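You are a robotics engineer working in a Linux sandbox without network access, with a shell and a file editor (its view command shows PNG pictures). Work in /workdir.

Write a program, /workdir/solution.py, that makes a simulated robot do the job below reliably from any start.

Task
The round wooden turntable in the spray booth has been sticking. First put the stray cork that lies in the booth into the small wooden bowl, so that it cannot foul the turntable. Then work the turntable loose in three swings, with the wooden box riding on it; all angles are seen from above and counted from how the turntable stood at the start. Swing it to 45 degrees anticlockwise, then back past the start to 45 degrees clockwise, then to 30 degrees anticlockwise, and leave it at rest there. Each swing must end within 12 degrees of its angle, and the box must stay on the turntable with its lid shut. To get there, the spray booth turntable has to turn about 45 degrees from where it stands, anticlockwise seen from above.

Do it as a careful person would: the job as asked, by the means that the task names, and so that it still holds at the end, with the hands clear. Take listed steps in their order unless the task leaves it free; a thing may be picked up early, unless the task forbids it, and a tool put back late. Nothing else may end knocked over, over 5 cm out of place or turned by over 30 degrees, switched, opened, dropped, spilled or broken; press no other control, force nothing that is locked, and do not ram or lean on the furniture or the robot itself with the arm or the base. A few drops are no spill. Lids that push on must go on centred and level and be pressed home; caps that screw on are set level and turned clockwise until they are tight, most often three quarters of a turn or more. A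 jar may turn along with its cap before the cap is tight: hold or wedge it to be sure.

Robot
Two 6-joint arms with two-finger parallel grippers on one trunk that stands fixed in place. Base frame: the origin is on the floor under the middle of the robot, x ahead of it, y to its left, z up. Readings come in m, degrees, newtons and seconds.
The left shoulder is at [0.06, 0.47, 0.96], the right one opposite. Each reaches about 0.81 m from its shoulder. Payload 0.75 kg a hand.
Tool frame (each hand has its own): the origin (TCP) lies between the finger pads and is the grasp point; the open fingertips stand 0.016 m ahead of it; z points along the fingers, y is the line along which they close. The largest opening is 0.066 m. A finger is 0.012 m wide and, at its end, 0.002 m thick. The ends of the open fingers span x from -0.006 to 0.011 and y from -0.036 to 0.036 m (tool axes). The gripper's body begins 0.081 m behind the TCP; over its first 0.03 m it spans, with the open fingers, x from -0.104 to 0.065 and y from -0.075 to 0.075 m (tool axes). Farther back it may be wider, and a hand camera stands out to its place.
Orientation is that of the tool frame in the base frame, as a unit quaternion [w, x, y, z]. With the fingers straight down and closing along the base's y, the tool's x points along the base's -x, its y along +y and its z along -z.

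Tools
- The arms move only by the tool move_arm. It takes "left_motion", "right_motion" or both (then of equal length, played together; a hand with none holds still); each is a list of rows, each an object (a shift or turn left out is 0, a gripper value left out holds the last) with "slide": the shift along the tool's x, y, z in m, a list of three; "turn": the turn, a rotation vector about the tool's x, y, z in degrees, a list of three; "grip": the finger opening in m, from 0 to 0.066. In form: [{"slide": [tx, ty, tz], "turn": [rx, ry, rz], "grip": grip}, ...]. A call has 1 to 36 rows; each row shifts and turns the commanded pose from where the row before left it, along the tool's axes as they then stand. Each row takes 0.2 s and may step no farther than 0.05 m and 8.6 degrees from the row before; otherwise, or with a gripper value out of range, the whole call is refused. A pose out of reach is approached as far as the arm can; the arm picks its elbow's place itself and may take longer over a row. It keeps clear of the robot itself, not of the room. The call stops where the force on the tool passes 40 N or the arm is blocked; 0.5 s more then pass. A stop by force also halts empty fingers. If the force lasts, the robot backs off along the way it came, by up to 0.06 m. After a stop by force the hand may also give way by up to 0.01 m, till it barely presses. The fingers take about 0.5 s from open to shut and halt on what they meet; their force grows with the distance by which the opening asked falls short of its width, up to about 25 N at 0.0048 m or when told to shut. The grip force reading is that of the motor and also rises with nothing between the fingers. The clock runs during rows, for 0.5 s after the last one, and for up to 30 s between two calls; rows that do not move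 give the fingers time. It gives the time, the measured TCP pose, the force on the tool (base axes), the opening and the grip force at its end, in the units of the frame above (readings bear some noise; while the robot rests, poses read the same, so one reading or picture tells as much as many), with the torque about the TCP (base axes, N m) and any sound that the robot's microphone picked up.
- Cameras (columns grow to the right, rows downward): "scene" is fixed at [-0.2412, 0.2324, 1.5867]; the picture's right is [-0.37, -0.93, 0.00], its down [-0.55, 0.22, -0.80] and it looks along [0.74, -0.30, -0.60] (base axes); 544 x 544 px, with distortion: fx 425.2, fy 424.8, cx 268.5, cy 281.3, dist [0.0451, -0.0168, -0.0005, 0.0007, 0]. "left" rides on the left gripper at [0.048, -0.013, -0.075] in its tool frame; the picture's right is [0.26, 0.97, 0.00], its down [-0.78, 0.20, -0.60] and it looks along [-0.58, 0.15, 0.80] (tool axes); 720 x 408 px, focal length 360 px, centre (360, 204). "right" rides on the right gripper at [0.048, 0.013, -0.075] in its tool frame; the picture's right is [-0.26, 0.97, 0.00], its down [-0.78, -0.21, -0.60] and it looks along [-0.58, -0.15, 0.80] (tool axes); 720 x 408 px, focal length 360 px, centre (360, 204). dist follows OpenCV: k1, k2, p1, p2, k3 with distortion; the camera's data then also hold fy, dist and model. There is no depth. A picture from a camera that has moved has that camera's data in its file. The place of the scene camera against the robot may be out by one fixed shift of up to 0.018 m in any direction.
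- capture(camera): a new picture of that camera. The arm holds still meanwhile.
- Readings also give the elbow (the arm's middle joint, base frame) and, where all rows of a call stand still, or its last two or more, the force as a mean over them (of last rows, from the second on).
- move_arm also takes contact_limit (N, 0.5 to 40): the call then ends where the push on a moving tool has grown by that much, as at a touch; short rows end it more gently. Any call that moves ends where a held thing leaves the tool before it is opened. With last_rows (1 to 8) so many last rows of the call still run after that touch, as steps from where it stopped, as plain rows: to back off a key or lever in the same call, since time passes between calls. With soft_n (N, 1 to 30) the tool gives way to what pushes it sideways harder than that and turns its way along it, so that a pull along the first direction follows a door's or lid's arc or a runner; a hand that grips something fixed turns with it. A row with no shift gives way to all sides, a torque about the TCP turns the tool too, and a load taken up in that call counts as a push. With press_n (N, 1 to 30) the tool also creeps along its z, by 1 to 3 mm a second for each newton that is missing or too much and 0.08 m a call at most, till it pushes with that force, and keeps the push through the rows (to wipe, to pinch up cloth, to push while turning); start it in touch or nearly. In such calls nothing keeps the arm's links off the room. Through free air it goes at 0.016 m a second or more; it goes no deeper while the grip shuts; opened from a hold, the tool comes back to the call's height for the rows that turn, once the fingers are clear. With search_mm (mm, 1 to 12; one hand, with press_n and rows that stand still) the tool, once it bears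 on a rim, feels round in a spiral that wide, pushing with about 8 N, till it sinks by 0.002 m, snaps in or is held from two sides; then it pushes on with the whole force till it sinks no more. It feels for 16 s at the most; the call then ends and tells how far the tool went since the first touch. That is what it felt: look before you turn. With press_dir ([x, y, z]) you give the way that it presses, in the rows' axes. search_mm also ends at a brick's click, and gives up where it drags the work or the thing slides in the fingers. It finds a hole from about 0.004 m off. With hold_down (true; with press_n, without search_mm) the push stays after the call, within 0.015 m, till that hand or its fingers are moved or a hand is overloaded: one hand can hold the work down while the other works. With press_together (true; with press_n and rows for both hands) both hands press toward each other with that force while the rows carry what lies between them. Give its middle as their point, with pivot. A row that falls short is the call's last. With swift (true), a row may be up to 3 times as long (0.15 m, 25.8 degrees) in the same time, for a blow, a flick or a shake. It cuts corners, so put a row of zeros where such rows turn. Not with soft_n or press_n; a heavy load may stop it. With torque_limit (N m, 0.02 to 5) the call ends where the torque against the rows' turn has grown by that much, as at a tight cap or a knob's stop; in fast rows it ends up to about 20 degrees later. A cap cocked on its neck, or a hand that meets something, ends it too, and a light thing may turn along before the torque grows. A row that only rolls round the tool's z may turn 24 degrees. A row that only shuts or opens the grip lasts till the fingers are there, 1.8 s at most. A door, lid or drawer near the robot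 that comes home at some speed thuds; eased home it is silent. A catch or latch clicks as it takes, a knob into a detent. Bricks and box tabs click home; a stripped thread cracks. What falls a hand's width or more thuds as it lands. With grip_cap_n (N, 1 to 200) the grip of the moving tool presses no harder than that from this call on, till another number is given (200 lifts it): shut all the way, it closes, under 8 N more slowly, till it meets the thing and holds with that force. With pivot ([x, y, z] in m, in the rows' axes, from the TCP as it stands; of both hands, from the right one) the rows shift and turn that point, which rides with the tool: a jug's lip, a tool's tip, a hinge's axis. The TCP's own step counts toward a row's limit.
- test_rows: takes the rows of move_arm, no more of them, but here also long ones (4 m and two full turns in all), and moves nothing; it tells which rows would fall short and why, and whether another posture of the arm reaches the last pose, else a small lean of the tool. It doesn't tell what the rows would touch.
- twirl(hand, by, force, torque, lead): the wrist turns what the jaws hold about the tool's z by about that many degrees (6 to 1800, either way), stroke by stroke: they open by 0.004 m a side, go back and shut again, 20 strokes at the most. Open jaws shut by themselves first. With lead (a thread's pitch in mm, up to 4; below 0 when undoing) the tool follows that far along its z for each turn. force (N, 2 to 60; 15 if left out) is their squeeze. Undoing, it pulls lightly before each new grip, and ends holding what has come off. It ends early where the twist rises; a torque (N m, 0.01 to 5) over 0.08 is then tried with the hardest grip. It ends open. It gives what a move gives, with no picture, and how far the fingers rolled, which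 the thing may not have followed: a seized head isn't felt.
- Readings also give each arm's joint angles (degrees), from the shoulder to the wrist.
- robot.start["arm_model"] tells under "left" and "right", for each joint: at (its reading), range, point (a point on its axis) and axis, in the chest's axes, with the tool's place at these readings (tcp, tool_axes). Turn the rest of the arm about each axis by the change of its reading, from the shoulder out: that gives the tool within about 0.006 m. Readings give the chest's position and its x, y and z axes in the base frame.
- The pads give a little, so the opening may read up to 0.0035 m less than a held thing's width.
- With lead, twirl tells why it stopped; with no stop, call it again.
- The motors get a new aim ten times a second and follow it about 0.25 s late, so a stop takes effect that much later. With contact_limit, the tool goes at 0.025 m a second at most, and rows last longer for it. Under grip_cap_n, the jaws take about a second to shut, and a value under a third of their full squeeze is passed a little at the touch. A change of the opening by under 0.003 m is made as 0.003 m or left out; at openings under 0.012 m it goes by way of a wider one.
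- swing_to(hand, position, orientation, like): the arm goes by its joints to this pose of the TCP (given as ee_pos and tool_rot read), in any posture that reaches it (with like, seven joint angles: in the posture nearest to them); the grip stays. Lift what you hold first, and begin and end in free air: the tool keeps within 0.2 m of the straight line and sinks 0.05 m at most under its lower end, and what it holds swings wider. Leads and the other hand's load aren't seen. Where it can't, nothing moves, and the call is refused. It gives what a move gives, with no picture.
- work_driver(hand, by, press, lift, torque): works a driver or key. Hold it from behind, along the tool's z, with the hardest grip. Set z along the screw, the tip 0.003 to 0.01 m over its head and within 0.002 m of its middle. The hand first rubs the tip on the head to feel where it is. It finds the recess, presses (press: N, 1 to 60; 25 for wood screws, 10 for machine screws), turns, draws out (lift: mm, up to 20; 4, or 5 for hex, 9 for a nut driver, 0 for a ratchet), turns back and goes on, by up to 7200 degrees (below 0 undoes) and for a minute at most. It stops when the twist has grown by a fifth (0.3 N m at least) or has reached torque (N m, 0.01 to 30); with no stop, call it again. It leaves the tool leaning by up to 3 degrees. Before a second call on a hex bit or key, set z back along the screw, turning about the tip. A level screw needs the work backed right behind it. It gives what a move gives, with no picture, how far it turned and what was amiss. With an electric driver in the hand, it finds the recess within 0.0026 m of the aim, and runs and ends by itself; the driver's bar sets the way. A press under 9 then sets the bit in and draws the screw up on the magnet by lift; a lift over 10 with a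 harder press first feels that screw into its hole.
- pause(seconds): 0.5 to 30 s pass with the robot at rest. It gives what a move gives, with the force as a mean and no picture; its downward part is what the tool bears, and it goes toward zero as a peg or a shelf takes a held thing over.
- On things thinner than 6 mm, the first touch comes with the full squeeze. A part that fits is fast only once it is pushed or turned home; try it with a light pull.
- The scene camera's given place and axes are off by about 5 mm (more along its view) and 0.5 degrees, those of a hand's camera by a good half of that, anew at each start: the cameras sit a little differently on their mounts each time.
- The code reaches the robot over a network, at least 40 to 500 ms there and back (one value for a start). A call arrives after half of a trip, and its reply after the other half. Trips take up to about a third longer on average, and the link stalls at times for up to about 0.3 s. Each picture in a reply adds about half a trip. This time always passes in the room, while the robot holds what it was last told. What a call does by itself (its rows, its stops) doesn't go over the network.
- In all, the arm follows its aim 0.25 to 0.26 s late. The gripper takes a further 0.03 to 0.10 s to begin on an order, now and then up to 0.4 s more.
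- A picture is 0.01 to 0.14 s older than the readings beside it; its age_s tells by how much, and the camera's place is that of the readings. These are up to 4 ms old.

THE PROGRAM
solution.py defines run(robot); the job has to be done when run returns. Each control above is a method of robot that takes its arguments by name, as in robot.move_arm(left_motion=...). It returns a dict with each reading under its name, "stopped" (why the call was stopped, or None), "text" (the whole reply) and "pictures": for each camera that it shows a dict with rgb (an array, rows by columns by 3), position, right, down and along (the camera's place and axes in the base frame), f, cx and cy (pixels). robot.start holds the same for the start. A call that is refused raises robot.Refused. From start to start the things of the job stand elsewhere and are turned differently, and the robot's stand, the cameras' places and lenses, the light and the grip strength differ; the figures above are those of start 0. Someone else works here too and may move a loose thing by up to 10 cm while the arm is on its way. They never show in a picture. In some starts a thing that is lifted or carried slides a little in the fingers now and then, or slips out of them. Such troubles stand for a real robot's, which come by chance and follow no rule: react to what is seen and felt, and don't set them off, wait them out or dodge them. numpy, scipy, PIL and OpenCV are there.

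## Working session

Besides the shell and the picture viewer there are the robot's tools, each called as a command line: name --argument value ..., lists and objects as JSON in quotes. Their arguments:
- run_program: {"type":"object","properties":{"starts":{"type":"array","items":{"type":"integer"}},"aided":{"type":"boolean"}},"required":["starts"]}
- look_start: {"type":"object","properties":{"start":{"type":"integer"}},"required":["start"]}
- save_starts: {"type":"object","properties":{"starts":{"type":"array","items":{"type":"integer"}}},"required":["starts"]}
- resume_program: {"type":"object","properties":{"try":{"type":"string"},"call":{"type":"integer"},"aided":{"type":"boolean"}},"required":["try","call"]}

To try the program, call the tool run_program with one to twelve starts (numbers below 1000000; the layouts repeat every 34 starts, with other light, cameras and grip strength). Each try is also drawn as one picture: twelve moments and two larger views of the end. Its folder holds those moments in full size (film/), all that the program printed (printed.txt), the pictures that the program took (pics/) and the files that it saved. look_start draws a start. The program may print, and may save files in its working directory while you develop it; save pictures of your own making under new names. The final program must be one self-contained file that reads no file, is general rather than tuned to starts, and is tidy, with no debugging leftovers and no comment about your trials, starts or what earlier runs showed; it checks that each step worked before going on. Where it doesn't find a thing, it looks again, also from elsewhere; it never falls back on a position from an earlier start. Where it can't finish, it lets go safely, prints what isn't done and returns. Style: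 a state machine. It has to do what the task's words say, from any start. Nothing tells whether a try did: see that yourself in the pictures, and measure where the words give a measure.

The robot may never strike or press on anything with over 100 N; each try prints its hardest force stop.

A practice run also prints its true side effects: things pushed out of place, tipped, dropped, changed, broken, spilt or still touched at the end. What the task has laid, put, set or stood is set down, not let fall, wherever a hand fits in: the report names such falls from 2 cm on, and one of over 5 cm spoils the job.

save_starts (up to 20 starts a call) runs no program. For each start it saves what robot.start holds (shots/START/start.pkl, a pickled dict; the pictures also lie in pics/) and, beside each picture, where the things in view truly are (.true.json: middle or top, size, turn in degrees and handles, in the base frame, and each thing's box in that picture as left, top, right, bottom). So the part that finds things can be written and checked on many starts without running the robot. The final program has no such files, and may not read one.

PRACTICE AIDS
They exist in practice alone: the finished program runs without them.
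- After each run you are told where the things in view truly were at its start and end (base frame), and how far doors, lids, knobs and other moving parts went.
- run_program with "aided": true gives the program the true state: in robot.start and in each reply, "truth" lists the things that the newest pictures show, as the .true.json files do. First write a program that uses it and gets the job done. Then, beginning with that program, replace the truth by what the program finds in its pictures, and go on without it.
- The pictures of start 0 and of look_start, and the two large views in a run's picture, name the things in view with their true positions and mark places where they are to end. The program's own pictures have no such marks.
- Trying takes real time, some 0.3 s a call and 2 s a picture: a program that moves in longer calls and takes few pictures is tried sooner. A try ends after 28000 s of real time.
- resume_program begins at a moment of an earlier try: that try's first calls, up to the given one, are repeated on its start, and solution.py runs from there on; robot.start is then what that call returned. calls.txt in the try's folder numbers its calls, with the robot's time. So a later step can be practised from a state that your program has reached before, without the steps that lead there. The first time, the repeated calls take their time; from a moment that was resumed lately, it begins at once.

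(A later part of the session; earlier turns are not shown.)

run_program --starts '[6802,6803,6805,6811,6814,6817,6820,6821,6822,6823]' --aided true

```text
start 6802: the program ran to its end; ended at 153 s after 77 calls; force stops 0; side effects: none; picture: runs/017_start6802/film.png
truly, at the start (base frame, m): bottle cork middle [0.58, 0.046, 0.887], turned -115.0 degrees; nut bowl middle [0.577, -0.079, 0.891], turned -172.0 degrees; spray booth turntable middle [0.74, 0.25, 0.906], turned to 0.0 degrees (shut 0.0, open 360.0); spray booth fan switch middle [0.431, -0.18, 1.156], turned to -0.0 degrees (shut 0.0, open 50.0); keepsake box lid middle [0.738, 0.25, 0.996], turned to -0.0 degrees (shut 0.0, open 100.0)
truly, at the end (base frame, m): bottle cork middle [0.582, -0.085, 0.894], turned -123.0 degrees; nut bowl middle [0.577, -0.079, 0.891], turned -172.0 degrees; spray booth turntable middle [0.74, 0.25, 0.906], turned to 26.7 degrees (shut 0.0, open 360.0); spray booth fan switch middle [0.431, -0.18, 1.156], turned to -0.0 degrees (shut 0.0, open 50.0); keepsake box lid middle [0.738, 0.249, 0.996], turned to -0.0 degrees (shut 0.0, open 100.0); keepsake box middle [0.74, 0.25, 0.954], turned -63.0 degrees; settled paint tin middle [0.52, -0.45, 0.927], turned -90.0 degrees
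truly, parts that move: spray booth turntable turns from 0 (shut) to 360 (open) degrees: 0 at the start, -47.5 to 45.5 on the way, 26.7 at the end; spray booth fan switch turns from 0 (shut) to 50 (open) degrees: -0 at the start, -0 to -0 on the way, -0 at the end; keepsake box lid turns from 0 (shut) to 100 (open) degrees: -0 at the start, -0 to -0 on the way, -0 at the end; lacquer spray can button slides from 0 (shut) to 3 (open) mm: -0 at the start, -0 to -0 on the way, -0 at the end
The swing to 45 degrees ended at 44.
The swing to -45 degrees ended at -42.
The swing to 30 degrees ended at 28.
Done: the cork is in the bowl and the turntable has made its three swings.

start 6803: the program ran to its end; ended at 147 s after 83 calls; force stops 0; side effects: none; picture: runs/017_start6803/film.png
truly, at the start (base frame, m): bottle cork middle [0.557, 0.156, 0.887], turned 141.0 degrees; nut bowl middle [0.628, 0.015, 0.891], turned -130.0 degrees; spray booth turntable middle [0.74, 0.25, 0.906], turned to 0.0 degrees (shut 0.0, open 360.0); spray booth fan switch middle [0.431, -0.18, 1.156], turned to -0.0 degrees (shut 0.0, open 50.0); keepsake box lid middle [0.738, 0.25, 0.996], turned to -0.0 degrees (shut 0.0, open 100.0); keepsake box middle [0.74, 0.25, 0.954], turned -90.0 degrees
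truly, at the end (base frame, m): bottle cork middle [0.636, 0.012, 0.894], turned 108.0 degrees; nut bowl middle [0.628, 0.015, 0.891], turned -130.0 degrees; spray booth turntable middle [0.74, 0.25, 0.906], turned to 28.7 degrees (shut 0.0, open 360.0); spray booth fan switch middle [0.431, -0.18, 1.156], turned to -0.0 degrees (shut 0.0, open 50.0); keepsake box lid middle [0.738, 0.249, 0.996], turned to -0.0 degrees (shut 0.0, open 100.0); keepsake box middle [0.74, 0.25, 0.954], turned -61.0 degrees; settled paint tin middle [0.52, -0.45, 0.927], turned -90.0 degrees
truly, parts that move: spray booth turntable turns from 0 (shut) to 360 (open) degrees: 0 at the start, -48.6 to 45.4 on the way, 28.7 at the end; spray booth fan switch turns from 0 (shut) to 50 (open) degrees: -0 at the start, -0 to -0 on the way, -0 at the end; keepsake box lid turns from 0 (shut) to 100 (open) degrees: -0 at the start, -0 to -0 on the way, -0 at the end; lacquer spray can button slides from 0 (shut) to 3 (open) mm: -0 at the start, -0 to -0 on the way, -0 at the end
The swing to 45 degrees ended at 45.
The swing to -45 degrees ended at -45.
The swing to 30 degrees ended at 30.
Done: the cork is in the bowl and the turntable has made its three swings.

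start 6805: the program ran to its end; ended at 126 s after 77 calls; force stops 0; side effects: none; picture: runs/017_start6805/film.png
truly, at the start (base frame, m): bottle cork middle [0.375, 0.027, 0.887], turned -123.0 degrees; nut bowl middle [0.607, -0.007, 0.891], turned -56.0 degrees; spray booth turntable middle [0.59, 0.3, 0.906], turned to 0.0 degrees (shut 0.0, open 360.0); settled paint tin middle [0.37, -0.4, 0.927], turned -90.0 degrees; tin shaker door middle [0.579, -0.404, 1.101], turned to 0.0 degrees (shut 0.0, open 110.0); keepsake box lid middle [0.588, 0.3, 0.996], turned to -0.0 degrees (shut 0.0, open 100.0); keepsake box middle [0.59, 0.3, 0.954], turned -90.0 degrees; spray booth fan switch middle [0.281, -0.13, 1.156], turned to -0.0 degrees (shut 0.0, open 50.0); tin shaker stop button middle [0.584, -0.422, 0.912], slid to -0.0 (shut 0.0, open 0.004); tin shaker start button middle [0.584, -0.378, 0.912], slid to -0.0 (shut 0.0, open 0.004); resin inlay tile middle [0.38, -0.8, 0.888], turned -82.0 degrees; curing box door middle [0.579, -0.805, 1.066], turned to 0.0 degrees (shut 0.0, open 110.0)
truly, at the end (base frame, m): bottle cork middle [0.619, -0.01, 0.894], turned -106.0 degrees; nut bowl middle [0.607, -0.007, 0.891], turned -56.0 degrees; spray booth turntable middle [0.59, 0.3, 0.906], turned to 29.9 degrees (shut 0.0, open 360.0); settled paint tin middle [0.37, -0.4, 0.927], turned -90.0 degrees; tin shaker door middle [0.579, -0.404, 1.101], turned to 0.0 degrees (shut 0.0, open 110.0); spray booth fan switch middle [0.281, -0.13, 1.156], turned to -0.0 degrees (shut 0.0, open 50.0); keepsake box lid middle [0.588, 0.299, 0.996], turned to -0.0 degrees (shut 0.0, open 100.0); tin shaker stop button middle [0.584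, -0.422, 0.912], slid to -0.0 (shut 0.0, open 0.004); tin shaker start button middle [0.584, -0.378, 0.912], slid to -0.0 (shut 0.0, open 0.004); keepsake box middle [0.59, 0.3, 0.954], turned -60.0 degrees; resin inlay tile middle [0.38, -0.8, 0.888], turned -82.0 degrees; curing box door middle [0.579, -0.805, 1.066], turned to 0.0 degrees (shut 0.0, open 110.0)
truly, parts that move: spray booth turntable turns from 0 (shut) to 360 (open) degrees: 0 at the start, -47.3 to 47 on the way, 29.9 at the end; tin shaker door turns from 0 (shut) to 110 (open) degrees: 0 at the start, 0 to 0 on the way, 0 at the end; keepsake box lid turns from 0 (shut) to 100 (open) degrees: -0 at the start, -0 to -0 on the way, -0 at the end; spray booth fan switch turns from 0 (shut) to 50 (open) degrees: -0 at the start, -0 to -0 on the way, -0 at the end; tin shaker stop button slides from 0 (shut) to 4 (open) mm: -0 at the start, -0 to -0 on the way, -0 at the end; tin shaker start button slides from 0 (shut) to 4 (open) mm: -0 at the start, -0 to -0 on the way, -0 at the end; curing box door turns from 0 (shut) to 110 (open) degrees: 0 at the start, 0 to 0 on the way, 0 at the end; lacquer spray can button slides from 0 (shut) to 3 (open) mm: -0 at the start, -0 to -0 on the way, -0 at the end
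The swing to 45 degrees ended at 46.
The swing to -45 degrees ended at -45.
The swing to 30 degrees ended at 32.
Done: the cork is in the bowl and the turntable has made its three swings.

start 6811: the program ran to its end; ended at 130 s after 77 calls; force stops 0; side effects: none; picture: runs/017_start6811/film.png
truly, at the start (base frame, m): bottle cork middle [0.623, -0.019, 0.887], turned -30.0 degrees; nut bowl middle [0.461, -0.068, 0.891], turned -137.0 degrees; spray booth turntable middle [0.64, 0.25, 0.906], turned to 0.0 degrees (shut 0.0, open 360.0); settled paint tin middle [0.42, -0.45, 0.927], turned -90.0 degrees; resin inlay tile middle [0.43, -0.85, 0.888], turned -82.0 degrees; tin shaker door middle [0.629, -0.454, 1.101], turned to 0.0 degrees (shut 0.0, open 110.0); curing box door middle [0.629, -0.855, 1.066], turned to 0.0 degrees (shut 0.0, open 110.0); keepsake box lid middle [0.638, 0.25, 0.996], turned to -0.0 degrees (shut 0.0, open 100.0); spray booth fan switch middle [0.331, -0.18, 1.156], turned to -0.0 degrees (shut 0.0, open 50.0); curing box start button middle [0.634, -0.828, 0.906], slid to -0.0 (shut 0.0, open 0.004); keepsake box middle [0.64, 0.25, 0.954], turned -90.0 degrees; curing box stop button middle [0.634, -0.872, 0.906], slid to -0.0 (shut 0.0, open 0.004); tin shaker start button middle [0.634, -0.428, 0.912], slid to -0.0 (shut 0.0, open 0.004)
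truly, at the end (base frame, m): bottle cork middle [0.457, -0.058, 0.894], turned -35.0 degrees; nut bowl middle [0.464, -0.066, 0.891], turned -135.0 degrees; spray booth turntable middle [0.64, 0.25, 0.906], turned to 30.0 degrees (shut 0.0, open 360.0); settled paint tin middle [0.42, -0.45, 0.927], turned -90.0 degrees; resin inlay tile middle [0.43, -0.85, 0.888], turned -82.0 degrees; tin shaker door middle [0.629, -0.454, 1.101], turned to 0.0 degrees (shut 0.0, open 110.0); curing box door middle [0.629, -0.855, 1.066], turned to 0.0 degrees (shut 0.0, open 110.0); keepsake box lid middle [0.638, 0.249, 0.996], turned to -0.0 degrees (shut 0.0, open 100.0); curing box start button middle [0.634, -0.828, 0.906], slid to -0.0 (shut 0.0, open 0.004); curing box stop button middle [0.634, -0.872, 0.906], slid to -0.0 (shut 0.0, open 0.004); tin shaker start button middle [0.634, -0.428, 0.912], slid to -0.0 (shut 0.0, open 0.004); keepsake box middle [0.64, 0.25, 0.954], turned -60.0 degrees
truly, parts that move: spray booth turntable turns from 0 (shut) to 360 (open) degrees: 0 at the start, -48.3 to 48.9 on the way, 30 at the end; tin shaker door turns from 0 (shut) to 110 (open) degrees: 0 at the start, 0 to 0 on the way, 0 at the end; curing box door turns from 0 (shut) to 110 (open) degrees: 0 at the start, 0 to 0 on the way, 0 at the end; keepsake box lid turns from 0 (shut) to 100 (open) degrees: -0 at the start, -0 to -0 on the way, -0 at the end; spray booth fan switch turns from 0 (shut) to 50 (open) degrees: -0 at the start, -0 to -0 on the way, -0 at the end; curing box start button slides from 0 (shut) to 4 (open) mm: -0 at the start, -0 to -0 on the way, -0 at the end; curing box stop button slides from 0 (shut) to 4 (open) mm: -0 at the start, -0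 to -0 on the way, -0 at the end; tin shaker start button slides from 0 (shut) to 4 (open) mm: -0 at the start, -0 to -0 on the way, -0 at the end
The swing to 45 degrees ended at 48.
The swing to -45 degrees ended at -45.
The swing to 30 degrees ended at 30.
Done: the cork is in the bowl and the turntable has made its three swings.

start 6814: the program ran to its end; ended at 151 s after 75 calls; force stops 0; side effects: none; picture: runs/017_start6814/film.png
truly, at the start (base frame, m): bottle cork middle [0.556, 0.3, 0.887], turned -116.0 degrees; nut bowl middle [0.605, 0.041, 0.891], turned 80.0 degrees; spray booth turntable middle [0.74, 0.3, 0.906], turned to 0.0 degrees (shut 0.0, open 360.0); settled paint tin middle [0.52, -0.4, 0.927], turned -90.0 degrees; drying rag middle [0.252, 0.66, 1.118], its own corners [[0.159, 0.651, 1.013], [0.343, 0.642, 1.031], [0.336, 0.676, 1.022], [0.15, 0.661, 1.04]], 14% lying open; spray booth fan switch middle [0.431, -0.13, 1.156], turned to -0.0 degrees (shut 0.0, open 50.0); tin shaker door middle [0.729, -0.404, 1.101], turned to 0.0 degrees (shut 0.0, open 110.0)
truly, at the end (base frame, m): bottle cork middle [0.609, 0.037, 0.894], turned -149.0 degrees; nut bowl middle [0.605, 0.041, 0.891], turned 80.0 degrees; spray booth turntable middle [0.74, 0.3, 0.906], turned to 30.7 degrees (shut 0.0, open 360.0); settled paint tin middle [0.52, -0.4, 0.927], turned -90.0 degrees; keepsake box lid middle [0.738, 0.299, 0.996], turned to -0.0 degrees (shut 0.0, open 100.0); spray booth fan switch middle [0.431, -0.13, 1.156], turned to -0.0 degrees (shut 0.0, open 50.0); keepsake box middle [0.74, 0.3, 0.954], turned -59.0 degrees; tin shaker door middle [0.729, -0.404, 1.101], turned to 0.0 degrees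 (shut 0.0, open 110.0)
truly, parts that move: spray booth turntable turns from 0 (shut) to 360 (open) degrees: 0 at the start, -48.7 to 47.5 on the way, 30.7 at the end; spray booth fan switch turns from 0 (shut) to 50 (open) degrees: -0 at the start, -0 to -0 on the way, -0 at the end; tin shaker door turns from 0 (shut) to 110 (open) degrees: 0 at the start, 0 to 0 on the way, 0 at the end; keepsake box lid turns from 0 (shut) to 100 (open) degrees: -0 at the start, -0 to -0 on the way, -0 at the end; lacquer spray can button slides from 0 (shut) to 3 (open) mm: -0 at the start, -0 to -0 on the way, -0 at the end; tin shaker start button slides from 0 (shut) to 4 (open) mm: -0 at the start, -0 to -0 on the way, -0 at the end
The swing to 45 degrees ended at 46.
The swing to -45 degrees ended at -45.
The swing to 30 degrees ended at 30.
Done: the cork is in the bowl and the turntable has made its three swings.

start 6817: the program ran to its end; ended at 119 s after 70 calls; force stops 0; side effects: none; picture: runs/017_start6817/film.png
truly, at the start (base frame, m): bottle cork middle [0.478, 0.096, 0.887], turned 126.0 degrees; nut bowl middle [0.608, -0.03, 0.891], turned 113.0 degrees; spray booth turntable middle [0.59, 0.3, 0.906], turned to 0.0 degrees (shut 0.0, open 360.0); settled paint tin middle [0.37, -0.4, 0.927], turned -90.0 degrees; keepsake box lid middle [0.588, 0.3, 0.996], turned to -0.0 degrees (shut 0.0, open 100.0); keepsake box middle [0.59, 0.3, 0.954], turned -90.0 degrees; tin shaker door middle [0.579, -0.404, 1.101], turned to 0.0 degrees (shut 0.0, open 110.0); spray booth fan switch middle [0.281, -0.13, 1.156], turned to -0.0 degrees (shut 0.0, open 50.0); tin shaker stop button middle [0.584, -0.422, 0.912], slid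 to -0.0 (shut 0.0, open 0.004); tin shaker start button middle [0.584, -0.378, 0.912], slid to -0.0 (shut 0.0, open 0.004); resin inlay tile middle [0.38, -0.8, 0.888], turned -82.0 degrees; curing box door middle [0.579, -0.805, 1.066], turned to 0.0 degrees (shut 0.0, open 110.0)
truly, at the end (base frame, m): bottle cork middle [0.609, -0.033, 0.894], turned 91.0 degrees; nut bowl middle [0.608, -0.03, 0.891], turned 113.0 degrees; spray booth turntable middle [0.59, 0.3, 0.906], turned to 30.4 degrees (shut 0.0, open 360.0); settled paint tin middle [0.37, -0.4, 0.927], turned -90.0 degrees; tin shaker door middle [0.579, -0.404, 1.101], turned to 0.0 degrees (shut 0.0, open 110.0); spray booth fan switch middle [0.281, -0.13, 1.156], turned to -0.0 degrees (shut 0.0, open 50.0); keepsake box lid middle [0.588, 0.299, 0.996], turned to -0.0 degrees (shut 0.0, open 100.0); tin shaker stop button middle [0.584, -0.422, 0.912], slid to -0.0 (shut 0.0, open 0.004); tin shaker start button middle [0.584, -0.378, 0.912], slid to -0.0 (shut 0.0, open 0.004); keepsake box middle [0.59, 0.3, 0.954], turned -60.0 degrees; resin inlay tile middle [0.38, -0.8, 0.888], turned -82.0 degrees; curing box door middle [0.579, -0.805, 1.066], turned to 0.0 degrees (shut 0.0, open 110.0)
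truly, parts that move: spray booth turntable turns from 0 (shut) to 360 (open) degrees: 0 at the start, -47.5 to 48.1 on the way, 30.4 at the end; keepsake box lid turns from 0 (shut) to 100 (open) degrees: -0 at the start, -0 to -0 on the way, -0 at the end; tin shaker door turns from 0 (shut) to 110 (open) degrees: 0 at the start, 0 to 0 on the way, 0 at the end; spray booth fan switch turns from 0 (shut) to 50 (open) degrees: -0 at the start, -0 to -0 on the way, -0 at the end; tin shaker stop button slides from 0 (shut) to 4 (open) mm: -0 at the start, -0 to -0 on the way, -0 at the end; tin shaker start button slides from 0 (shut) to 4 (open) mm: -0 at the start, -0 to -0 on the way, -0 at the end; curing box door turns from 0 (shut) to 110 (open) degrees: 0 at the start, 0 to 0 on the way, 0 at the end; lacquer spray can button slides from 0 (shut) to 3 (open) mm: -0 at the start, -0 to -0 on the way, -0 at the end
The swing to 45 degrees ended at 46.
The swing to -45 degrees ended at -45.
The swing to 30 degrees ended at 30.
Done: the cork is in the bowl and the turntable has made its three swings.

start 6820: the program ran to its end; ended at 171 s after 89 calls; force stops 0; side effects: none; picture: runs/017_start6820/film.png
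truly, at the start (base frame, m): bottle cork middle [0.488, 0.056, 0.887], turned -22.0 degrees; nut bowl middle [0.584, 0.007, 0.891], turned 177.0 degrees; spray booth turntable middle [0.64, 0.25, 0.906], turned to 0.0 degrees (shut 0.0, open 360.0); spray booth fan switch middle [0.331, -0.18, 1.156], turned to -0.0 degrees (shut 0.0, open 50.0); keepsake box lid middle [0.638, 0.25, 0.996], turned to -0.0 degrees (shut 0.0, open 100.0); keepsake box middle [0.64, 0.25, 0.954], turned -90.0 degrees
truly, at the end (base frame, m): bottle cork middle [0.588, 0.005, 0.894], turned -20.0 degrees; nut bowl middle [0.583, 0.008, 0.891], turned 177.0 degrees; spray booth turntable middle [0.64, 0.25, 0.906], turned to 31.4 degrees (shut 0.0, open 360.0); spray booth fan switch middle [0.331, -0.18, 1.156], turned to -0.0 degrees (shut 0.0, open 50.0); keepsake box lid middle [0.638, 0.249, 0.996], turned to -0.0 degrees (shut 0.0, open 100.0); settled paint tin middle [0.42, -0.45, 0.927], turned -90.0 degrees; keepsake box middle [0.64, 0.25, 0.954], turned -59.0 degrees
truly, parts that move: spray booth turntable turns from 0 (shut) to 360 (open) degrees: 0 at the start, -45.9 to 45 on the way, 31.4 at the end; spray booth fan switch turns from 0 (shut) to 50 (open) degrees: -0 at the start, -0 to -0 on the way, -0 at the end; keepsake box lid turns from 0 (shut) to 100 (open) degrees: -0 at the start, -0 to -0 on the way, -0 at the end; lacquer spray can button slides from 0 (shut) to 3 (open) mm: -0 at the start, -0 to -0 on the way, -0 at the end
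The swing to 45 degrees ended at 44.
The swing to -45 degrees ended at -41.
The swing to 30 degrees ended at 31.
Done: the cork is in the bowl and the turntable has made its three swings.

start 6821: the program ran to its end; ended at 139 s after 73 calls; force stops 0; side effects: none; picture: runs/017_start6821/film.png
truly, at the start (base frame, m): bottle cork middle [0.437, 0.046, 0.887], turned 70.0 degrees; nut bowl middle [0.562, -0.024, 0.891], turned 140.0 degrees; spray booth turntable middle [0.69, 0.25, 0.906], turned to 0.0 degrees (shut 0.0, open 360.0); settled paint tin middle [0.47, -0.45, 0.927], turned -90.0 degrees; spray booth fan switch middle [0.381, -0.18, 1.156], turned to -0.0 degrees (shut 0.0, open 50.0); keepsake box lid middle [0.688, 0.25, 0.996], turned to -0.0 degrees (shut 0.0, open 100.0); tin shaker door middle [0.679, -0.454, 1.101], turned to 0.0 degrees (shut 0.0, open 110.0); keepsake box middle [0.69, 0.25, 0.954], turned -90.0 degrees
truly, at the end (base frame, m): bottle cork middle [0.566, -0.03, 0.894], turned 74.0 degrees; nut bowl middle [0.562, -0.024, 0.891], turned 140.0 degrees; spray booth turntable middle [0.69, 0.25, 0.906], turned to 28.9 degrees (shut 0.0, open 360.0); settled paint tin middle [0.47, -0.45, 0.927], turned -90.0 degrees; spray booth fan switch middle [0.381, -0.18, 1.156], turned to -0.0 degrees (shut 0.0, open 50.0); keepsake box lid middle [0.688, 0.249, 0.996], turned to -0.0 degrees (shut 0.0, open 100.0); tin shaker door middle [0.679, -0.454, 1.101], turned to 0.0 degrees (shut 0.0, open 110.0); keepsake box middle [0.69, 0.25, 0.954], turned -61.0 degrees
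truly, parts that move: spray booth turntable turns from 0 (shut) to 360 (open) degrees: 0 at the start, -46.6 to 46 on the way, 28.9 at the end; spray booth fan switch turns from 0 (shut) to 50 (open) degrees: -0 at the start, -0 to -0 on the way, -0 at the end; keepsake box lid turns from 0 (shut) to 100 (open) degrees: -0 at the start, -0 to -0 on the way, -0 at the end; tin shaker door turns from 0 (shut) to 110 (open) degrees: 0 at the start, 0 to 0 on the way, 0 at the end; lacquer spray can button slides from 0 (shut) to 3 (open) mm: -0 at the start, -0 to -0 on the way, -0 at the end; tin shaker start button slides from 0 (shut) to 4 (open) mm: -0 at the start, -0 to -0 on the way, -0 at the end
The swing to 45 degrees ended at 44.
The swing to -45 degrees ended at -45.
The swing to 30 degrees ended at 28.
Done: the cork is in the bowl and the turntable has made its three swings.

start 6822: the program ran to its end; ended at 135 s after 80 calls; force stops 0; side effects: none; picture: runs/017_start6822/film.png
truly, at the start (base frame, m): bottle cork middle [0.427, 0.012, 0.887], turned -33.0 degrees; nut bowl middle [0.578, -0.018, 0.891], turned -76.0 degrees; spray booth turntable middle [0.69, 0.3, 0.906], turned to 0.0 degrees (shut 0.0, open 360.0); settled paint tin middle [0.47, -0.4, 0.927], turned -90.0 degrees; keepsake box lid middle [0.688, 0.3, 0.996], turned to -0.0 degrees (shut 0.0, open 100.0); keepsake box middle [0.69, 0.3, 0.954], turned -90.0 degrees; spray booth fan switch middle [0.381, -0.13, 1.156], turned to -0.0 degrees (shut 0.0, open 50.0); tin shaker door middle [0.679, -0.404, 1.101], turned to 0.0 degrees (shut 0.0, open 110.0)
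truly, at the end (base frame, m): bottle cork middle [0.578, -0.021, 0.894], turned -46.0 degrees; nut bowl middle [0.578, -0.018, 0.891], turned -76.0 degrees; spray booth turntable middle [0.69, 0.3, 0.906], turned to 28.3 degrees (shut 0.0, open 360.0); settled paint tin middle [0.47, -0.4, 0.927], turned -90.0 degrees; spray booth fan switch middle [0.381, -0.13, 1.156], turned to -0.0 degrees (shut 0.0, open 50.0); keepsake box lid middle [0.688, 0.299, 0.996], turned to -0.0 degrees (shut 0.0, open 100.0); tin shaker door middle [0.679, -0.404, 1.101], turned to 0.0 degrees (shut 0.0, open 110.0); keepsake box middle [0.69, 0.3, 0.954], turned -62.0 degrees
truly, parts that move: spray booth turntable turns from 0 (shut) to 360 (open) degrees: 0 at the start, -46.1 to 45.6 on the way, 28.3 at the end; keepsake box lid turns from 0 (shut) to 100 (open) degrees: -0 at the start, -0 to -0 on the way, -0 at the end; spray booth fan switch turns from 0 (shut) to 50 (open) degrees: -0 at the start, -0 to -0 on the way, -0 at the end; tin shaker door turns from 0 (shut) to 110 (open) degrees: 0 at the start, 0 to 0 on the way, 0 at the end; lacquer spray can button slides from 0 (shut) to 3 (open) mm: -0 at the start, -0 to -0 on the way, -0 at the end; tin shaker start button slides from 0 (shut) to 4 (open) mm: -0 at the start, -0 to -0 on the way, -0 at the end; tin shaker stop button slides from 0 (shut) to 4 (open) mm: -0 at the start, -0 to -0 on the way, -0 at the end
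The swing to 45 degrees ended at 45.
The swing to -45 degrees ended at -45.
The swing to 30 degrees ended at 30.
Done: the cork is in the bowl and the turntable has made its three swings.

start 6823: the program ran to its end; ended at 125 s after 73 calls; force stops 0; side effects: none; picture: runs/017_start6823/film.png
truly, at the start (base frame, m): bottle cork middle [0.398, 0.201, 0.887], turned 69.0 degrees; nut bowl middle [0.558, 0.002, 0.891], turned -82.0 degrees; spray booth turntable middle [0.64, 0.25, 0.906], turned to 0.0 degrees (shut 0.0, open 360.0); settled paint tin middle [0.42, -0.45, 0.927], turned -90.0 degrees; spray booth fan switch middle [0.331, -0.18, 1.156], turned to -0.0 degrees (shut 0.0, open 50.0); keepsake box lid middle [0.638, 0.25, 0.996], turned to -0.0 degrees (shut 0.0, open 100.0); keepsake box middle [0.64, 0.25, 0.954], turned -90.0 degrees; tin shaker door middle [0.629, -0.454, 1.101], turned to 0.0 degrees (shut 0.0, open 110.0); tin shaker stop button middle [0.634, -0.472, 0.912], slid to -0.0 (shut 0.0, open 0.004); tin shaker start button middle [0.634, -0.428, 0.912], slid to -0.0 (shut 0.0, open 0.004)
truly, at the end (base frame, m): bottle cork middle [0.558, 0.002, 0.894], turned 64.0 degrees; nut bowl middle [0.558, 0.002, 0.891], turned -82.0 degrees; spray booth turntable middle [0.64, 0.25, 0.906], turned to 30.9 degrees (shut 0.0, open 360.0); settled paint tin middle [0.42, -0.45, 0.927], turned -90.0 degrees; spray booth fan switch middle [0.331, -0.18, 1.156], turned to -0.0 degrees (shut 0.0, open 50.0); tin shaker door middle [0.629, -0.454, 1.101], turned to 0.0 degrees (shut 0.0, open 110.0); keepsake box lid middle [0.638, 0.249, 0.996], turned to -0.0 degrees (shut 0.0, open 100.0); keepsake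 box middle [0.64, 0.25, 0.954], turned -59.0 degrees; tin shaker stop button middle [0.634, -0.472, 0.912], slid to -0.0 (shut 0.0, open 0.004); tin shaker start button middle [0.634, -0.428, 0.912], slid to -0.0 (shut 0.0, open 0.004)
truly, parts that move: spray booth turntable turns from 0 (shut) to 360 (open) degrees: 0 at the start, -47.1 to 48 on the way, 30.9 at the end; spray booth fan switch turns from 0 (shut) to 50 (open) degrees: -0 at the start, -0 to -0 on the way, -0 at the end; keepsake box lid turns from 0 (shut) to 100 (open) degrees: -0 at the start, -0 to -0 on the way, -0 at the end; tin shaker door turns from 0 (shut) to 110 (open) degrees: 0 at the start, 0 to 0 on the way, 0 at the end; tin shaker stop button slides from 0 (shut) to 4 (open) mm: -0 at the start, -0 to -0 on the way, -0 at the end; tin shaker start button slides from 0 (shut) to 4 (open) mm: -0 at the start, -0 to -0 on the way, -0 at the end; lacquer spray can button slides from 0 (shut) to 3 (open) mm: -0 at the start, -0 to -0 on the way, -0 at the end
The swing to 45 degrees ended at 47.
The swing to -45 degrees ended at -45.
The swing to 30 degrees ended at 33.
Done: the cork is in the bowl and the turntable has made its three swings.
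```

```bash
cd /workdir/dev && cat build.sh && ./build.sh final && cd /workdir && wc -l solution.py && awk 'length>120' solution.py | wc -l && python3 -m py_compile solution.py && grep -n -i -E "truth|devtail|pickle|open\(|DROP =|FAKE|trace" solution.py
```

```text
#!/bin/bash
cd /workdir/dev
cat p1_vision.py p2_arm.py p3_job.py > sol.py
if [ "$1" = final ]; then cp sol.py ../solution.py; else cat sol.py devtail.py > ../solution.py; fi
python3 -c "import ast;ast.parse(open('/workdir/solution.py').read()); import sol; print('ok')"
ok
1258 solution.py
0
```

```bash
cd /workdir && sed -n 1,420p solution.py
```

```text
"""Put the cork into the bowl, then work the spray booth turntable loose in three swings.

The left hand does the job. It finds things by fitting their known outlines to its pictures, so
that close work is measured from the hand itself. It turns the disc with its shut fingertips
pressed on the top near the rim, and reads the angle off the box that rides on it.
"""
from collections import Counter, namedtuple
from functools import cached_property

import cv2
import numpy as np
from scipy.ndimage import gaussian_filter1d, map_coordinates
from scipy.spatial.transform import Rotation

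SWINGS = (45.0, -45.0, 30.0)
SWING_LIMIT = 12.0

# Sizes of the booth and its things (m). Heights are in the base frame.
FLOOR = 0.872
BOOTH_FRONT, BOOTH_BACK, BOOTH_SIDE = 0.30, 0.30, 0.385  # from the turntable's axis
DISC_RADIUS, DISC_UNDER, DISC_TOP = 0.16, 0.900, 0.918
BOX_SIZE, BOX_RADIUS = np.array([0.102, 0.132, 0.083]), 0.085
BOWL_RADIUS, BOWL_HEIGHT, BOWL_BASE = 0.0575, 0.037, 0.007
CORK_HEIGHT = 0.030
UP = np.array([0.0, 0.0, 1.0])


# ---------------------------------------------------------------- geometry

def turn(axis, degrees):
    return Rotation.from_euler(axis, degrees, degrees=True).as_matrix()


def level(degrees):
    """The level unit vector that points this way."""
    return np.array([np.cos(np.radians(degrees)), np.sin(np.radians(degrees)), 0.0])


def bearing(vector):
    return np.degrees(np.arctan2(vector[1], vector[0]))


def apart(a, b):
    """Distance as seen from above."""
    return np.linalg.norm((np.asarray(a) - b)[..., :2], axis=-1)


def at_height(point, z):
    return np.array([point[0], point[1], z])


def wrap(degrees, period):
    return (degrees + period / 2) % period - period / 2


def lathe(profile, sides):
    """Points on a round body, given as (radius, height) pairs."""
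    ring = np.array([level(a) for a in np.arange(sides) * 360 / sides])
    return np.vstack([radius * ring + height * UP for radius, height in profile])


def grid(*ranges):
    return np.stack(np.meshgrid(*ranges, indexing="ij"), -1).reshape(-1, len(ranges))


def span(half, step):
    count = int(round(half / step))
    return np.arange(-count, count + 1) * step


# A shape's points are given from its reference place, which rests at the given height.
# Its load is the room taken by what rides on it and may hide its outline. Where its flank lies
# in shade, only colour tells its outline.
Shape = namedtuple("Shape", "points height radius load shaded", defaults=[None, False])
DISC = Shape(lathe([(DISC_RADIUS, 0), (DISC_RADIUS, DISC_UNDER - DISC_TOP)], 48),
             DISC_TOP, DISC_RADIUS, lathe([(BOX_RADIUS, 0), (BOX_RADIUS, BOX_SIZE[2])], 12), shaded=True)
DISC_FACE = DISC._replace(points=lathe([(DISC_RADIUS, 0)], 48), shaded=False)
BOWL = Shape(lathe([(BOWL_RADIUS, 0), (0.0545, -0.012), (0.047, -0.026), (0.033, -BOWL_HEIGHT)], 24),
             FLOOR + BOWL_HEIGHT, BOWL_RADIUS)
CORK = Shape(lathe([(0.0158, -CORK_HEIGHT / 2), (0.0127, CORK_HEIGHT / 2)], 16),
             FLOOR + CORK_HEIGHT / 2, 0.018)
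BOX_CORNERS = np.array([(-1, -1, 0), (-1, 1, 0), (1, 1, 0), (1, -1, 0)]) * BOX_SIZE / 2

# A shut finger as the camera sees it, in the tool frame: the corners of its tip, then of its base.
FINGER = np.array([(-0.0037, 0, 0.016), (0.0065, 0.0016, 0.016), (0.0065, 0, 0.016),
                   (-0.0161, 0, -0.06), (0.0232, 0.0292, -0.06), (0.0232, 0, -0.06)])
OPEN = 0.066


def finger_corners(gap):
    return [(FINGER + (0, gap / 2, 0)) * (1, side, 1) for side in (-1, 1)]


# ---------------------------------------------------------------- seeing

class View:
    """A picture with its camera, a map of how wooden each pixel looks, and what is hidden."""

    def __init__(self, picture):
        self.origin = np.array(picture["position"], float)
        self.axes = np.array([picture[name] for name in ("right", "down", "along")], float)
        self.focal = np.array([picture["f"], picture.get("fy", picture["f"])])
        self.centre = np.array([picture["cx"], picture["cy"]])
        self.radial = np.array(picture.get("dist", (0.0, 0.0)), float)[:2]
        self.rgb = np.asarray(picture["rgb"], np.float32)
        red, green, blue = np.moveaxis(cv2.GaussianBlur(self.rgb, (0, 0), 1.0), 2, 0)
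        # The booth is grey, so the cooler pixels tell the camera's colour cast.
        cast = np.percentile(((red + 3) / (blue + 3))[red >= np.percentile(red, 40)], 15)
        self.wood = (red - min(cast, 1.25) * blue) / (red + 90)
        self.light = np.log(red + 40)
        self.bright_wood = red - min(cast, 1.25) * blue + 0.15 * red
        self.hue = cv2.GaussianBlur((red - green) / (np.maximum(red - blue, 0) + 5), (0, 0), 1.5)
        self.hidden = np.zeros(red.shape, np.uint8)

    def hide(self, points, margin):
        """Blank out a convex body and this many pixels round it."""
        points = points[self.depth(points) > 0.012]
        if len(points) > 2:
            hull = [cv2.convexHull(np.clip(self.project(points), -5000, 5000).astype(np.int32))]
            cv2.fillPoly(self.hidden, hull, 1)
            cv2.polylines(self.hidden, hull, True, 1, 2 * margin)

    def slopes(self, blur):
        """The gradients of brightness and of woodenness."""
        layers = [cv2.GaussianBlur(layer, (0, 0), blur) * blur / 8 for layer in (0.25 * self.light, self.wood)]
        return [(cv2.Sobel(layer, -1, 1, 0), cv2.Sobel(layer, -1, 0, 1)) for layer in layers]

    @cached_property
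    def colour_slopes(self):
        """The finest gradients of brightness and of two colour ratios."""
        red, green, blue = np.moveaxis(np.log(cv2.GaussianBlur(self.rgb, (0, 0), 0.8) + 25), 2, 0)
        return [(cv2.Sobel(layer, -1, 1, 0) / 8, cv2.Sobel(layer, -1, 0, 1) / 8)
                for layer in (red, 4 * (red - green), 2 * (red - blue))]

    def depth(self, points):
        return (points - self.origin) @ self.axes[2]

    def project(self, points):
        local = (points - self.origin) @ self.axes.T
        flat = local[..., :2] / np.maximum(local[..., 2:], 0.01)
        square = np.minimum((flat ** 2).sum(-1, keepdims=True), 1.5)
        return flat * (1 + square * (self.radial[0] + square * self.radial[1])) * self.focal + self.centre

    def sample(self, image, pixels):
        return map_coordinates(image, [pixels[..., 1], pixels[..., 0]], order=1, mode="nearest")

    def shows(self, pixels):
        rows, columns = self.hidden.shape
        x, y = np.moveaxis(np.round(pixels).astype(int), -1, 0)
        inside = (x > 1) & (x < columns - 2) & (y > 1) & (y < rows - 2)
        return inside & (self.hidden[np.clip(y, 0, rows - 1), np.clip(x, 0, columns - 1)] == 0)

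    def scale(self, places):
        """Pixels to a metre at these places."""
        return self.focal[0] / np.maximum(self.depth(places), 0.03)

    def outline(self, shape, places, count):
        """For a convex shape at each place: pixels round its silhouette, their outward normals,
        and which of them its load leaves free."""
        normals = lathe([(1, 0)], 2 * count)[:, :2]
        rays = normals[::2]
        corners = self.project(places[:, None] + shape.points)
        middle = corners.mean(1, keepdims=True)
        support = ((corners - middle) @ normals.T).max(1)
        lengths = support[:, None] / np.maximum(rays @ normals.T, 1e-6)
        pixels = middle + lengths.min(2)[..., None] * rays
        free = np.ones(pixels.shape[:2], bool)
        if shape.load is not None:
            load = (self.project(places[:, None] + shape.load) @ rays.T).max(1, keepdims=True)
            free = (pixels @ rays.T > load).any(2)
        return pixels, normals[lengths.argmin(2)], free

    def on_level(self, place, height):
        """Where the line of sight to a place meets a known height."""
        ray = place - self.origin
        return self.origin + ray * (height - self.origin[2]) / ray[2]

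    def grounded(self, place, height):
        """The place at a known height, by range and bearing, which a nodding camera leaves true."""
        ray = place - self.origin
        reach = np.sqrt(max(ray @ ray - (height - self.origin[2]) ** 2, 1e-6))
        return at_height(self.origin + reach * level(bearing(ray)), height)

    def straighten(self, place, height):
        """Nod the camera till this place lies at its known height; gives the place then."""
        true = self.grounded(place, height)
        nod = Rotation.align_vectors([true - self.origin], [place - self.origin])[0]
        self.axes = self.axes @ nod.as_matrix().T
        return true


def outline_match(view, shape, places, width, count=24):
    """For each place, how much of the visible outline has wood within and none without, and how
    much of the outline is visible. The two sides are compared this far (m) from the outline."""
    pixels, normals, free = view.outline(shape, places, count)
    offset = normals * np.maximum(width * view.scale(places), 2.0)[:, None, None]
    visible = free & view.shows(pixels - offset) & view.shows(pixels + offset)
    within, without = view.sample(view.wood, pixels - offset), view.sample(view.wood, pixels + offset)
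    contrast = np.clip((within - without) / (0.025 + 0.3 * np.maximum(within, 0)), 0, 1)
    contrast *= np.clip((within - 0.04) / 0.04, 0, 1)
    return (contrast * visible).sum(1) / np.maximum(visible.sum(1), 1), visible.mean(1)


def fit_outline(view, shape, place, width, height_doubt):
    """Shift a body till its outline lies on the picture's edges, looked for within width (m)."""
    start = place = np.array(place, float)
    probes = np.vstack([np.zeros(3), 0.001 * np.eye(3)])
    layer = view.wood if shape.shaded else view.bright_wood
    for narrowing in (1.0, 1.0, 0.6, 0.6, 0.35, 0.35):
        pixels, normals, free = view.outline(shape, place + probes, 64)
        slopes = np.einsum("kij,ij->ik", pixels[1:] - pixels[0], normals[0]) / 0.001
        half = int(np.clip(narrowing * width * view.scale(place), 3, 40))
        steps = np.arange(-half, half + 1.0)
        lines = pixels[0][:, None] + steps[:, None] * normals[0][:, None]
        fall = -gaussian_filter1d(view.sample(layer, lines), 1.0, order=1, mode="nearest")
        fall = np.maximum(fall, 0) * view.shows(lines)
        strength = fall.max(1) * (free[0] & view.shows(pixels[0]))
        peak = (fall * (1 - 0.5 * (steps / half) ** 2)).argmax(1)
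        close = fall * (np.abs(steps - steps[peak][:, None]) <= 1)
        misses = (close @ steps) / (close.sum(1) + 1e-9)
        trust = np.minimum(strength / (np.percentile(strength, 85) + 1e-9), 1) ** 2
        prior = np.diag(1 / np.array([0.05, 0.05, height_doubt]))
        shift = np.zeros(3)
        for _ in range(4):
            weight = np.sqrt(trust / (1 + ((misses - slopes @ shift) / (0.3 * half)) ** 2)) / 4
            shift = np.linalg.lstsq(np.vstack([slopes * weight[:, None], prior]),
                                    np.r_[misses * weight, prior @ (start - place)], rcond=None)[0]
        place = place + shift
    return place


def polish(view, shape, place, width, steps=5, deep=0.8):
    """Shift a near body till its outline lies on the sharpest edges of brightness or colour. The
    outline may move by width (m), and grow or shrink by the part of that given as deep.
    Gives the place and how sharp the edges are (0 to 1)."""
    for half in (width, width / 4):
        ray = place - view.origin
        across = np.cross(view.axes[1], ray) / np.linalg.norm(np.cross(view.axes[1], ray))
        ways = np.array([across, np.cross(ray, across) / np.linalg.norm(ray), deep * ray / shape.radius])
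        places = place + grid(*[span(half, half / steps)] * 3) @ ways
        pixels, normals, _ = view.outline(shape, places, 48)
        rises = [view.sample(dx, pixels) * normals[..., 0] + view.sample(dy, pixels) * normals[..., 1]
                 for dx, dy in view.colour_slopes]
        sharpness = np.where(view.shows(pixels), np.tanh(np.linalg.norm(rises, axis=0) / 0.08), 0.6).mean(1)
        place = places[sharpness.argmax()]
    return place, sharpness.max()


def track(view, shape, near):
    """Find a near body again by its sharp edges, which shade and reflections leave; or None."""
    fits = [polish(view, shape, near + shift, 0.006) for shift in grid(span(0.011, 0.011), span(0.011, 0.011), [0.0])]
    place, sharpness = max(fits, key=lambda fit: fit[1])
    (match,), (visible,) = outline_match(view, shape, place[None], 0.002, 48)
    return place if sharpness > 0.72 and match > 0.45 and visible > 0.5 else None


Sighting = namedtuple("Sighting", "place match visible")


def find(view, shape, near, within, allowed=None, least_visible=0.4):
    """Look for a thing within this distance of a place. Gives where it seems to be, or None."""
    step = np.clip(shape.radius / 9, 0.004, 0.012)
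    # A camera that points a few degrees off makes far things seem too high or too low.
    doubt = 0.004 + 0.06 * apart(near, view.origin)
    rises = span(doubt, 0.012) if shape.radius > 0.03 else [0.0]
    places = grid(span(within, step), span(within, step), rises) + at_height(near, shape.height)
    keep = (apart(places, near) <= within) & (view.depth(places) > 0.05)
    if allowed is not None:
        keep &= allowed(places)
    places = places[keep]
    rough = view.project(places[:, None] + 0.6 * shape.points[::7])
    wooden = (view.sample(view.wood, rough) > 0.07) & view.shows(rough)
    places = places[wooden.mean(1) > least_visible / 2]
    if not len(places):
        return None
    parts = [outline_match(view, shape, part, step)
             for part in np.array_split(places, len(places) // 2000 + 1)]
    match, visible = np.concatenate(parts, axis=1)
    merit = (match - 0.4) * visible * (visible > 0.8 * least_visible)
    best = None
    for _ in range(4):
        if merit.max() < 0.06:
            break
        seed = places[merit.argmax()]
        merit[apart(places, seed) < 0.5 * shape.radius] = 0
        place = fit_outline(view, shape, seed, 1.5 * step, doubt)
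        (fits,), (shown,) = outline_match(view, shape, place[None], 0.5 * step, 48)
        if fits > 0.6 and shown >= least_visible and abs(place[2] - shape.height) < 0.012 + 2 * doubt:
            if best is None or (fits - 0.4) * shown > (best.match - 0.4) * best.visible:
                best = Sighting(place, fits, shown)
    return best


def cork_shape(heading):
    """The cork upright, or on its side with its axis along this heading."""
    if heading is None:
        return CORK
    return CORK._replace(points=CORK.points @ (turn("z", heading) @ turn("y", 96)).T)


def cork_attitude(view, place):
    """The place and heading (None if upright) at which the cork's outline fits best."""
    fits = {}
    for heading in (None, *range(0, 360, 20)):
        shape = cork_shape(heading)
        fits[heading] = polish(view, shape, fit_outline(view, shape, place, 0.005, 0.01), 0.002, steps=2)
    heading = max(fits, key=lambda way: fits[way][1] + 0.03 * (way is None))
    return polish(view, cork_shape(heading), fits[heading][0], 0.0025)[0], heading


def cork_match_in_bowl(view, bowl):
    """How clearly something of the cork's shape and redder hue shows within the bowl (0 to 1)."""
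    shifts = grid(span(0.028, 0.002), span(0.028, 0.002), [0.0])
    middle = bowl + (BOWL_BASE + CORK_HEIGHT / 2 - BOWL_HEIGHT) * UP
    pixels, normals, _ = view.outline(CORK, middle + shifts[apart(shifts, 0) < 0.028], 32)
    offset = normals * 0.004 * view.scale(middle)
    within, without = view.sample(view.hue, pixels - offset), view.sample(view.hue, pixels + offset)
    return np.percentile(np.clip((within - without) / 0.06, 0, 1), 30, axis=1).max()


def edge_match(view, slopes, edges, shifts, contrast):
    """How well straight edges, given by their ends, lie on the picture's, for each shift."""
    points = edges[:, :1] + np.linspace(0.1, 0.9, 7)[:, None] * (edges[:, 1:] - edges[:, :1])
    pixels = view.project(points + shifts[:, None, None])
    tangent = pixels[:, :, -1:] - pixels[:, :, :1]
    tangent /= np.linalg.norm(tangent, axis=-1, keepdims=True)
    across = [view.sample(dx, pixels) * tangent[..., 1] - view.sample(dy, pixels) * tangent[..., 0]
              for dx, dy in slopes]
    return (np.tanh(np.linalg.norm(across, axis=0) / contrast) * view.shows(pixels)).mean((1, 2))


class Mount:
    """How far the camera sits off its given place on the hand, learnt from the open fingertips."""

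    SHIFTS = grid(span(0.011, 0.001), span(0.008, 0.001), span(0.011, 0.001))

    def __init__(self):
        self.scores = -30 * (self.SHIFTS ** 2).sum(1)
        self.pictures = 0

    def learn(self, view, pose):
        edges = np.array([edge for corners in finger_corners(OPEN) for edge in (
            corners[[0, 2]], *((corners[k], 0.6 * corners[k] + 0.4 * corners[k + 3]) for k in (0, 1)))])
        edges = edges @ pose.rotation.T + pose.position
        self.scores += edge_match(view, view.slopes(1.2), edges, -self.SHIFTS @ pose.rotation.T, 0.02)
        self.pictures += 1

    @property
    def shift(self):
        return self.SHIFTS[self.scores.argmax()]


def box_edges(view, place, yaw):
    """The ends of the box's edges that show from this camera, the lid's four first."""
    corners, rise = BOX_CORNERS @ turn("z", yaw).T + place, BOX_SIZE[2] * UP
    sides = np.stack([corners, np.roll(corners, -1, 0)], axis=1)
    facing = ((view.origin - sides.mean(1)) * (sides.mean(1) - place)).sum(1) > 0
    uprights = np.stack([corners, corners + rise], axis=1)[facing != np.roll(facing, 1)]
    return np.vstack([sides + rise, sides[facing], uprights])


BoxSighting = namedtuple("BoxSighting", "place yaw match")


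def find_box(view, disc, within):
    """The box on the disc: its place and its yaw, which repeats every half turn; or None."""
    def refit(box, yaws, across, rises, blur, lid_only=False):
        slopes, shifts = view.slopes(blur), grid(across, across, rises)
        count, contrast = (4, 0.02) if lid_only else (None, 0.012)
        scores = np.array([edge_match(view, slopes, box_edges(view, box.place, box.yaw + yaw)[:count],
                                      shifts, contrast) for yaw in yaws])
        i, j = np.unravel_index(scores.argmax(), scores.shape)
        return BoxSighting(box.place + shifts[j], box.yaw + yaws[i], scores.max())

    box = refit(BoxSighting(disc, 0.0, 0.0), span(90, 5), span(within, 0.007), [0.0], 2.5)
    box = refit(box, span(7, 1), span(0.008, 0.002), [0.0], 1.2)
    if box.match < 0.4:
        return None
    # The lid's edges are the sharpest, so they have the last word on the yaw.
    lid = refit(box, span(5, 1), span(0.006, 0.002), span(0.009, 0.003), 1.6, lid_only=True)
    lid = refit(lid, span(2, 0.25), span(0.002, 0.0005), span(0.003, 0.003), 1.0, lid_only=True)
    return box._replace(yaw=lid.yaw)


# ---------------------------------------------------------------- moving

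Pose = namedtuple("Pose", "position rotation")
FINGERS_DOWN = np.diag([-1.0, 1.0, -1.0])
# A nearly stretched arm reads its friction as a great force, so this much reach (m) is kept spare.
AMPLE_SPARE, EASY_SPARE, LEAST_SPARE = 0.07, 0.03, 0.018

# Friction leaves each joint this far (degrees) behind its aim, when it falls and when it rises.
LAG_FALLING = np.radians([-0.2, -1.6, -0.5, -0.15, -0.6, -0.2])
LAG_RISING = np.radians([0.2, 0.4, 0.6, 0.15, 0.1, 0.2])


class Stopped(Exception):
    """The robot ended a move early."""


def lean_of(pose):
    """How far the fingers lean from straight down (degrees)."""
    return np.degrees(np.arccos(np.clip(-pose.rotation[2, 2], -1, 1)))


def subdivide(poses, step, degrees=7.5):
    path = [poses[0]]
    for a, b in zip(poses, poses[1:]):
        shift, spin = b.position - a.position, Rotation.from_matrix(a.rotation.T @ b.rotation).as_rotvec()
        count = int(max(np.linalg.norm(shift) / step, np.degrees(np.linalg.norm(spin)) / degrees)) + 1
        for part in np.arange(1, count + 1) / count:
            path.append(Pose(a.position + part * shift,
                             a.rotation @ Rotation.from_rotvec(part * spin).as_matrix()))
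    return path


def rows_along(path):
    return [{"slide": (a.rotation.T @ (b.position - a.position)).tolist(),
             "turn": Rotation.from_matrix(a.rotation.T @ b.rotation).as_rotvec(degrees=True).tolist()}
            for a, b in zip(path, path[1:])]
```

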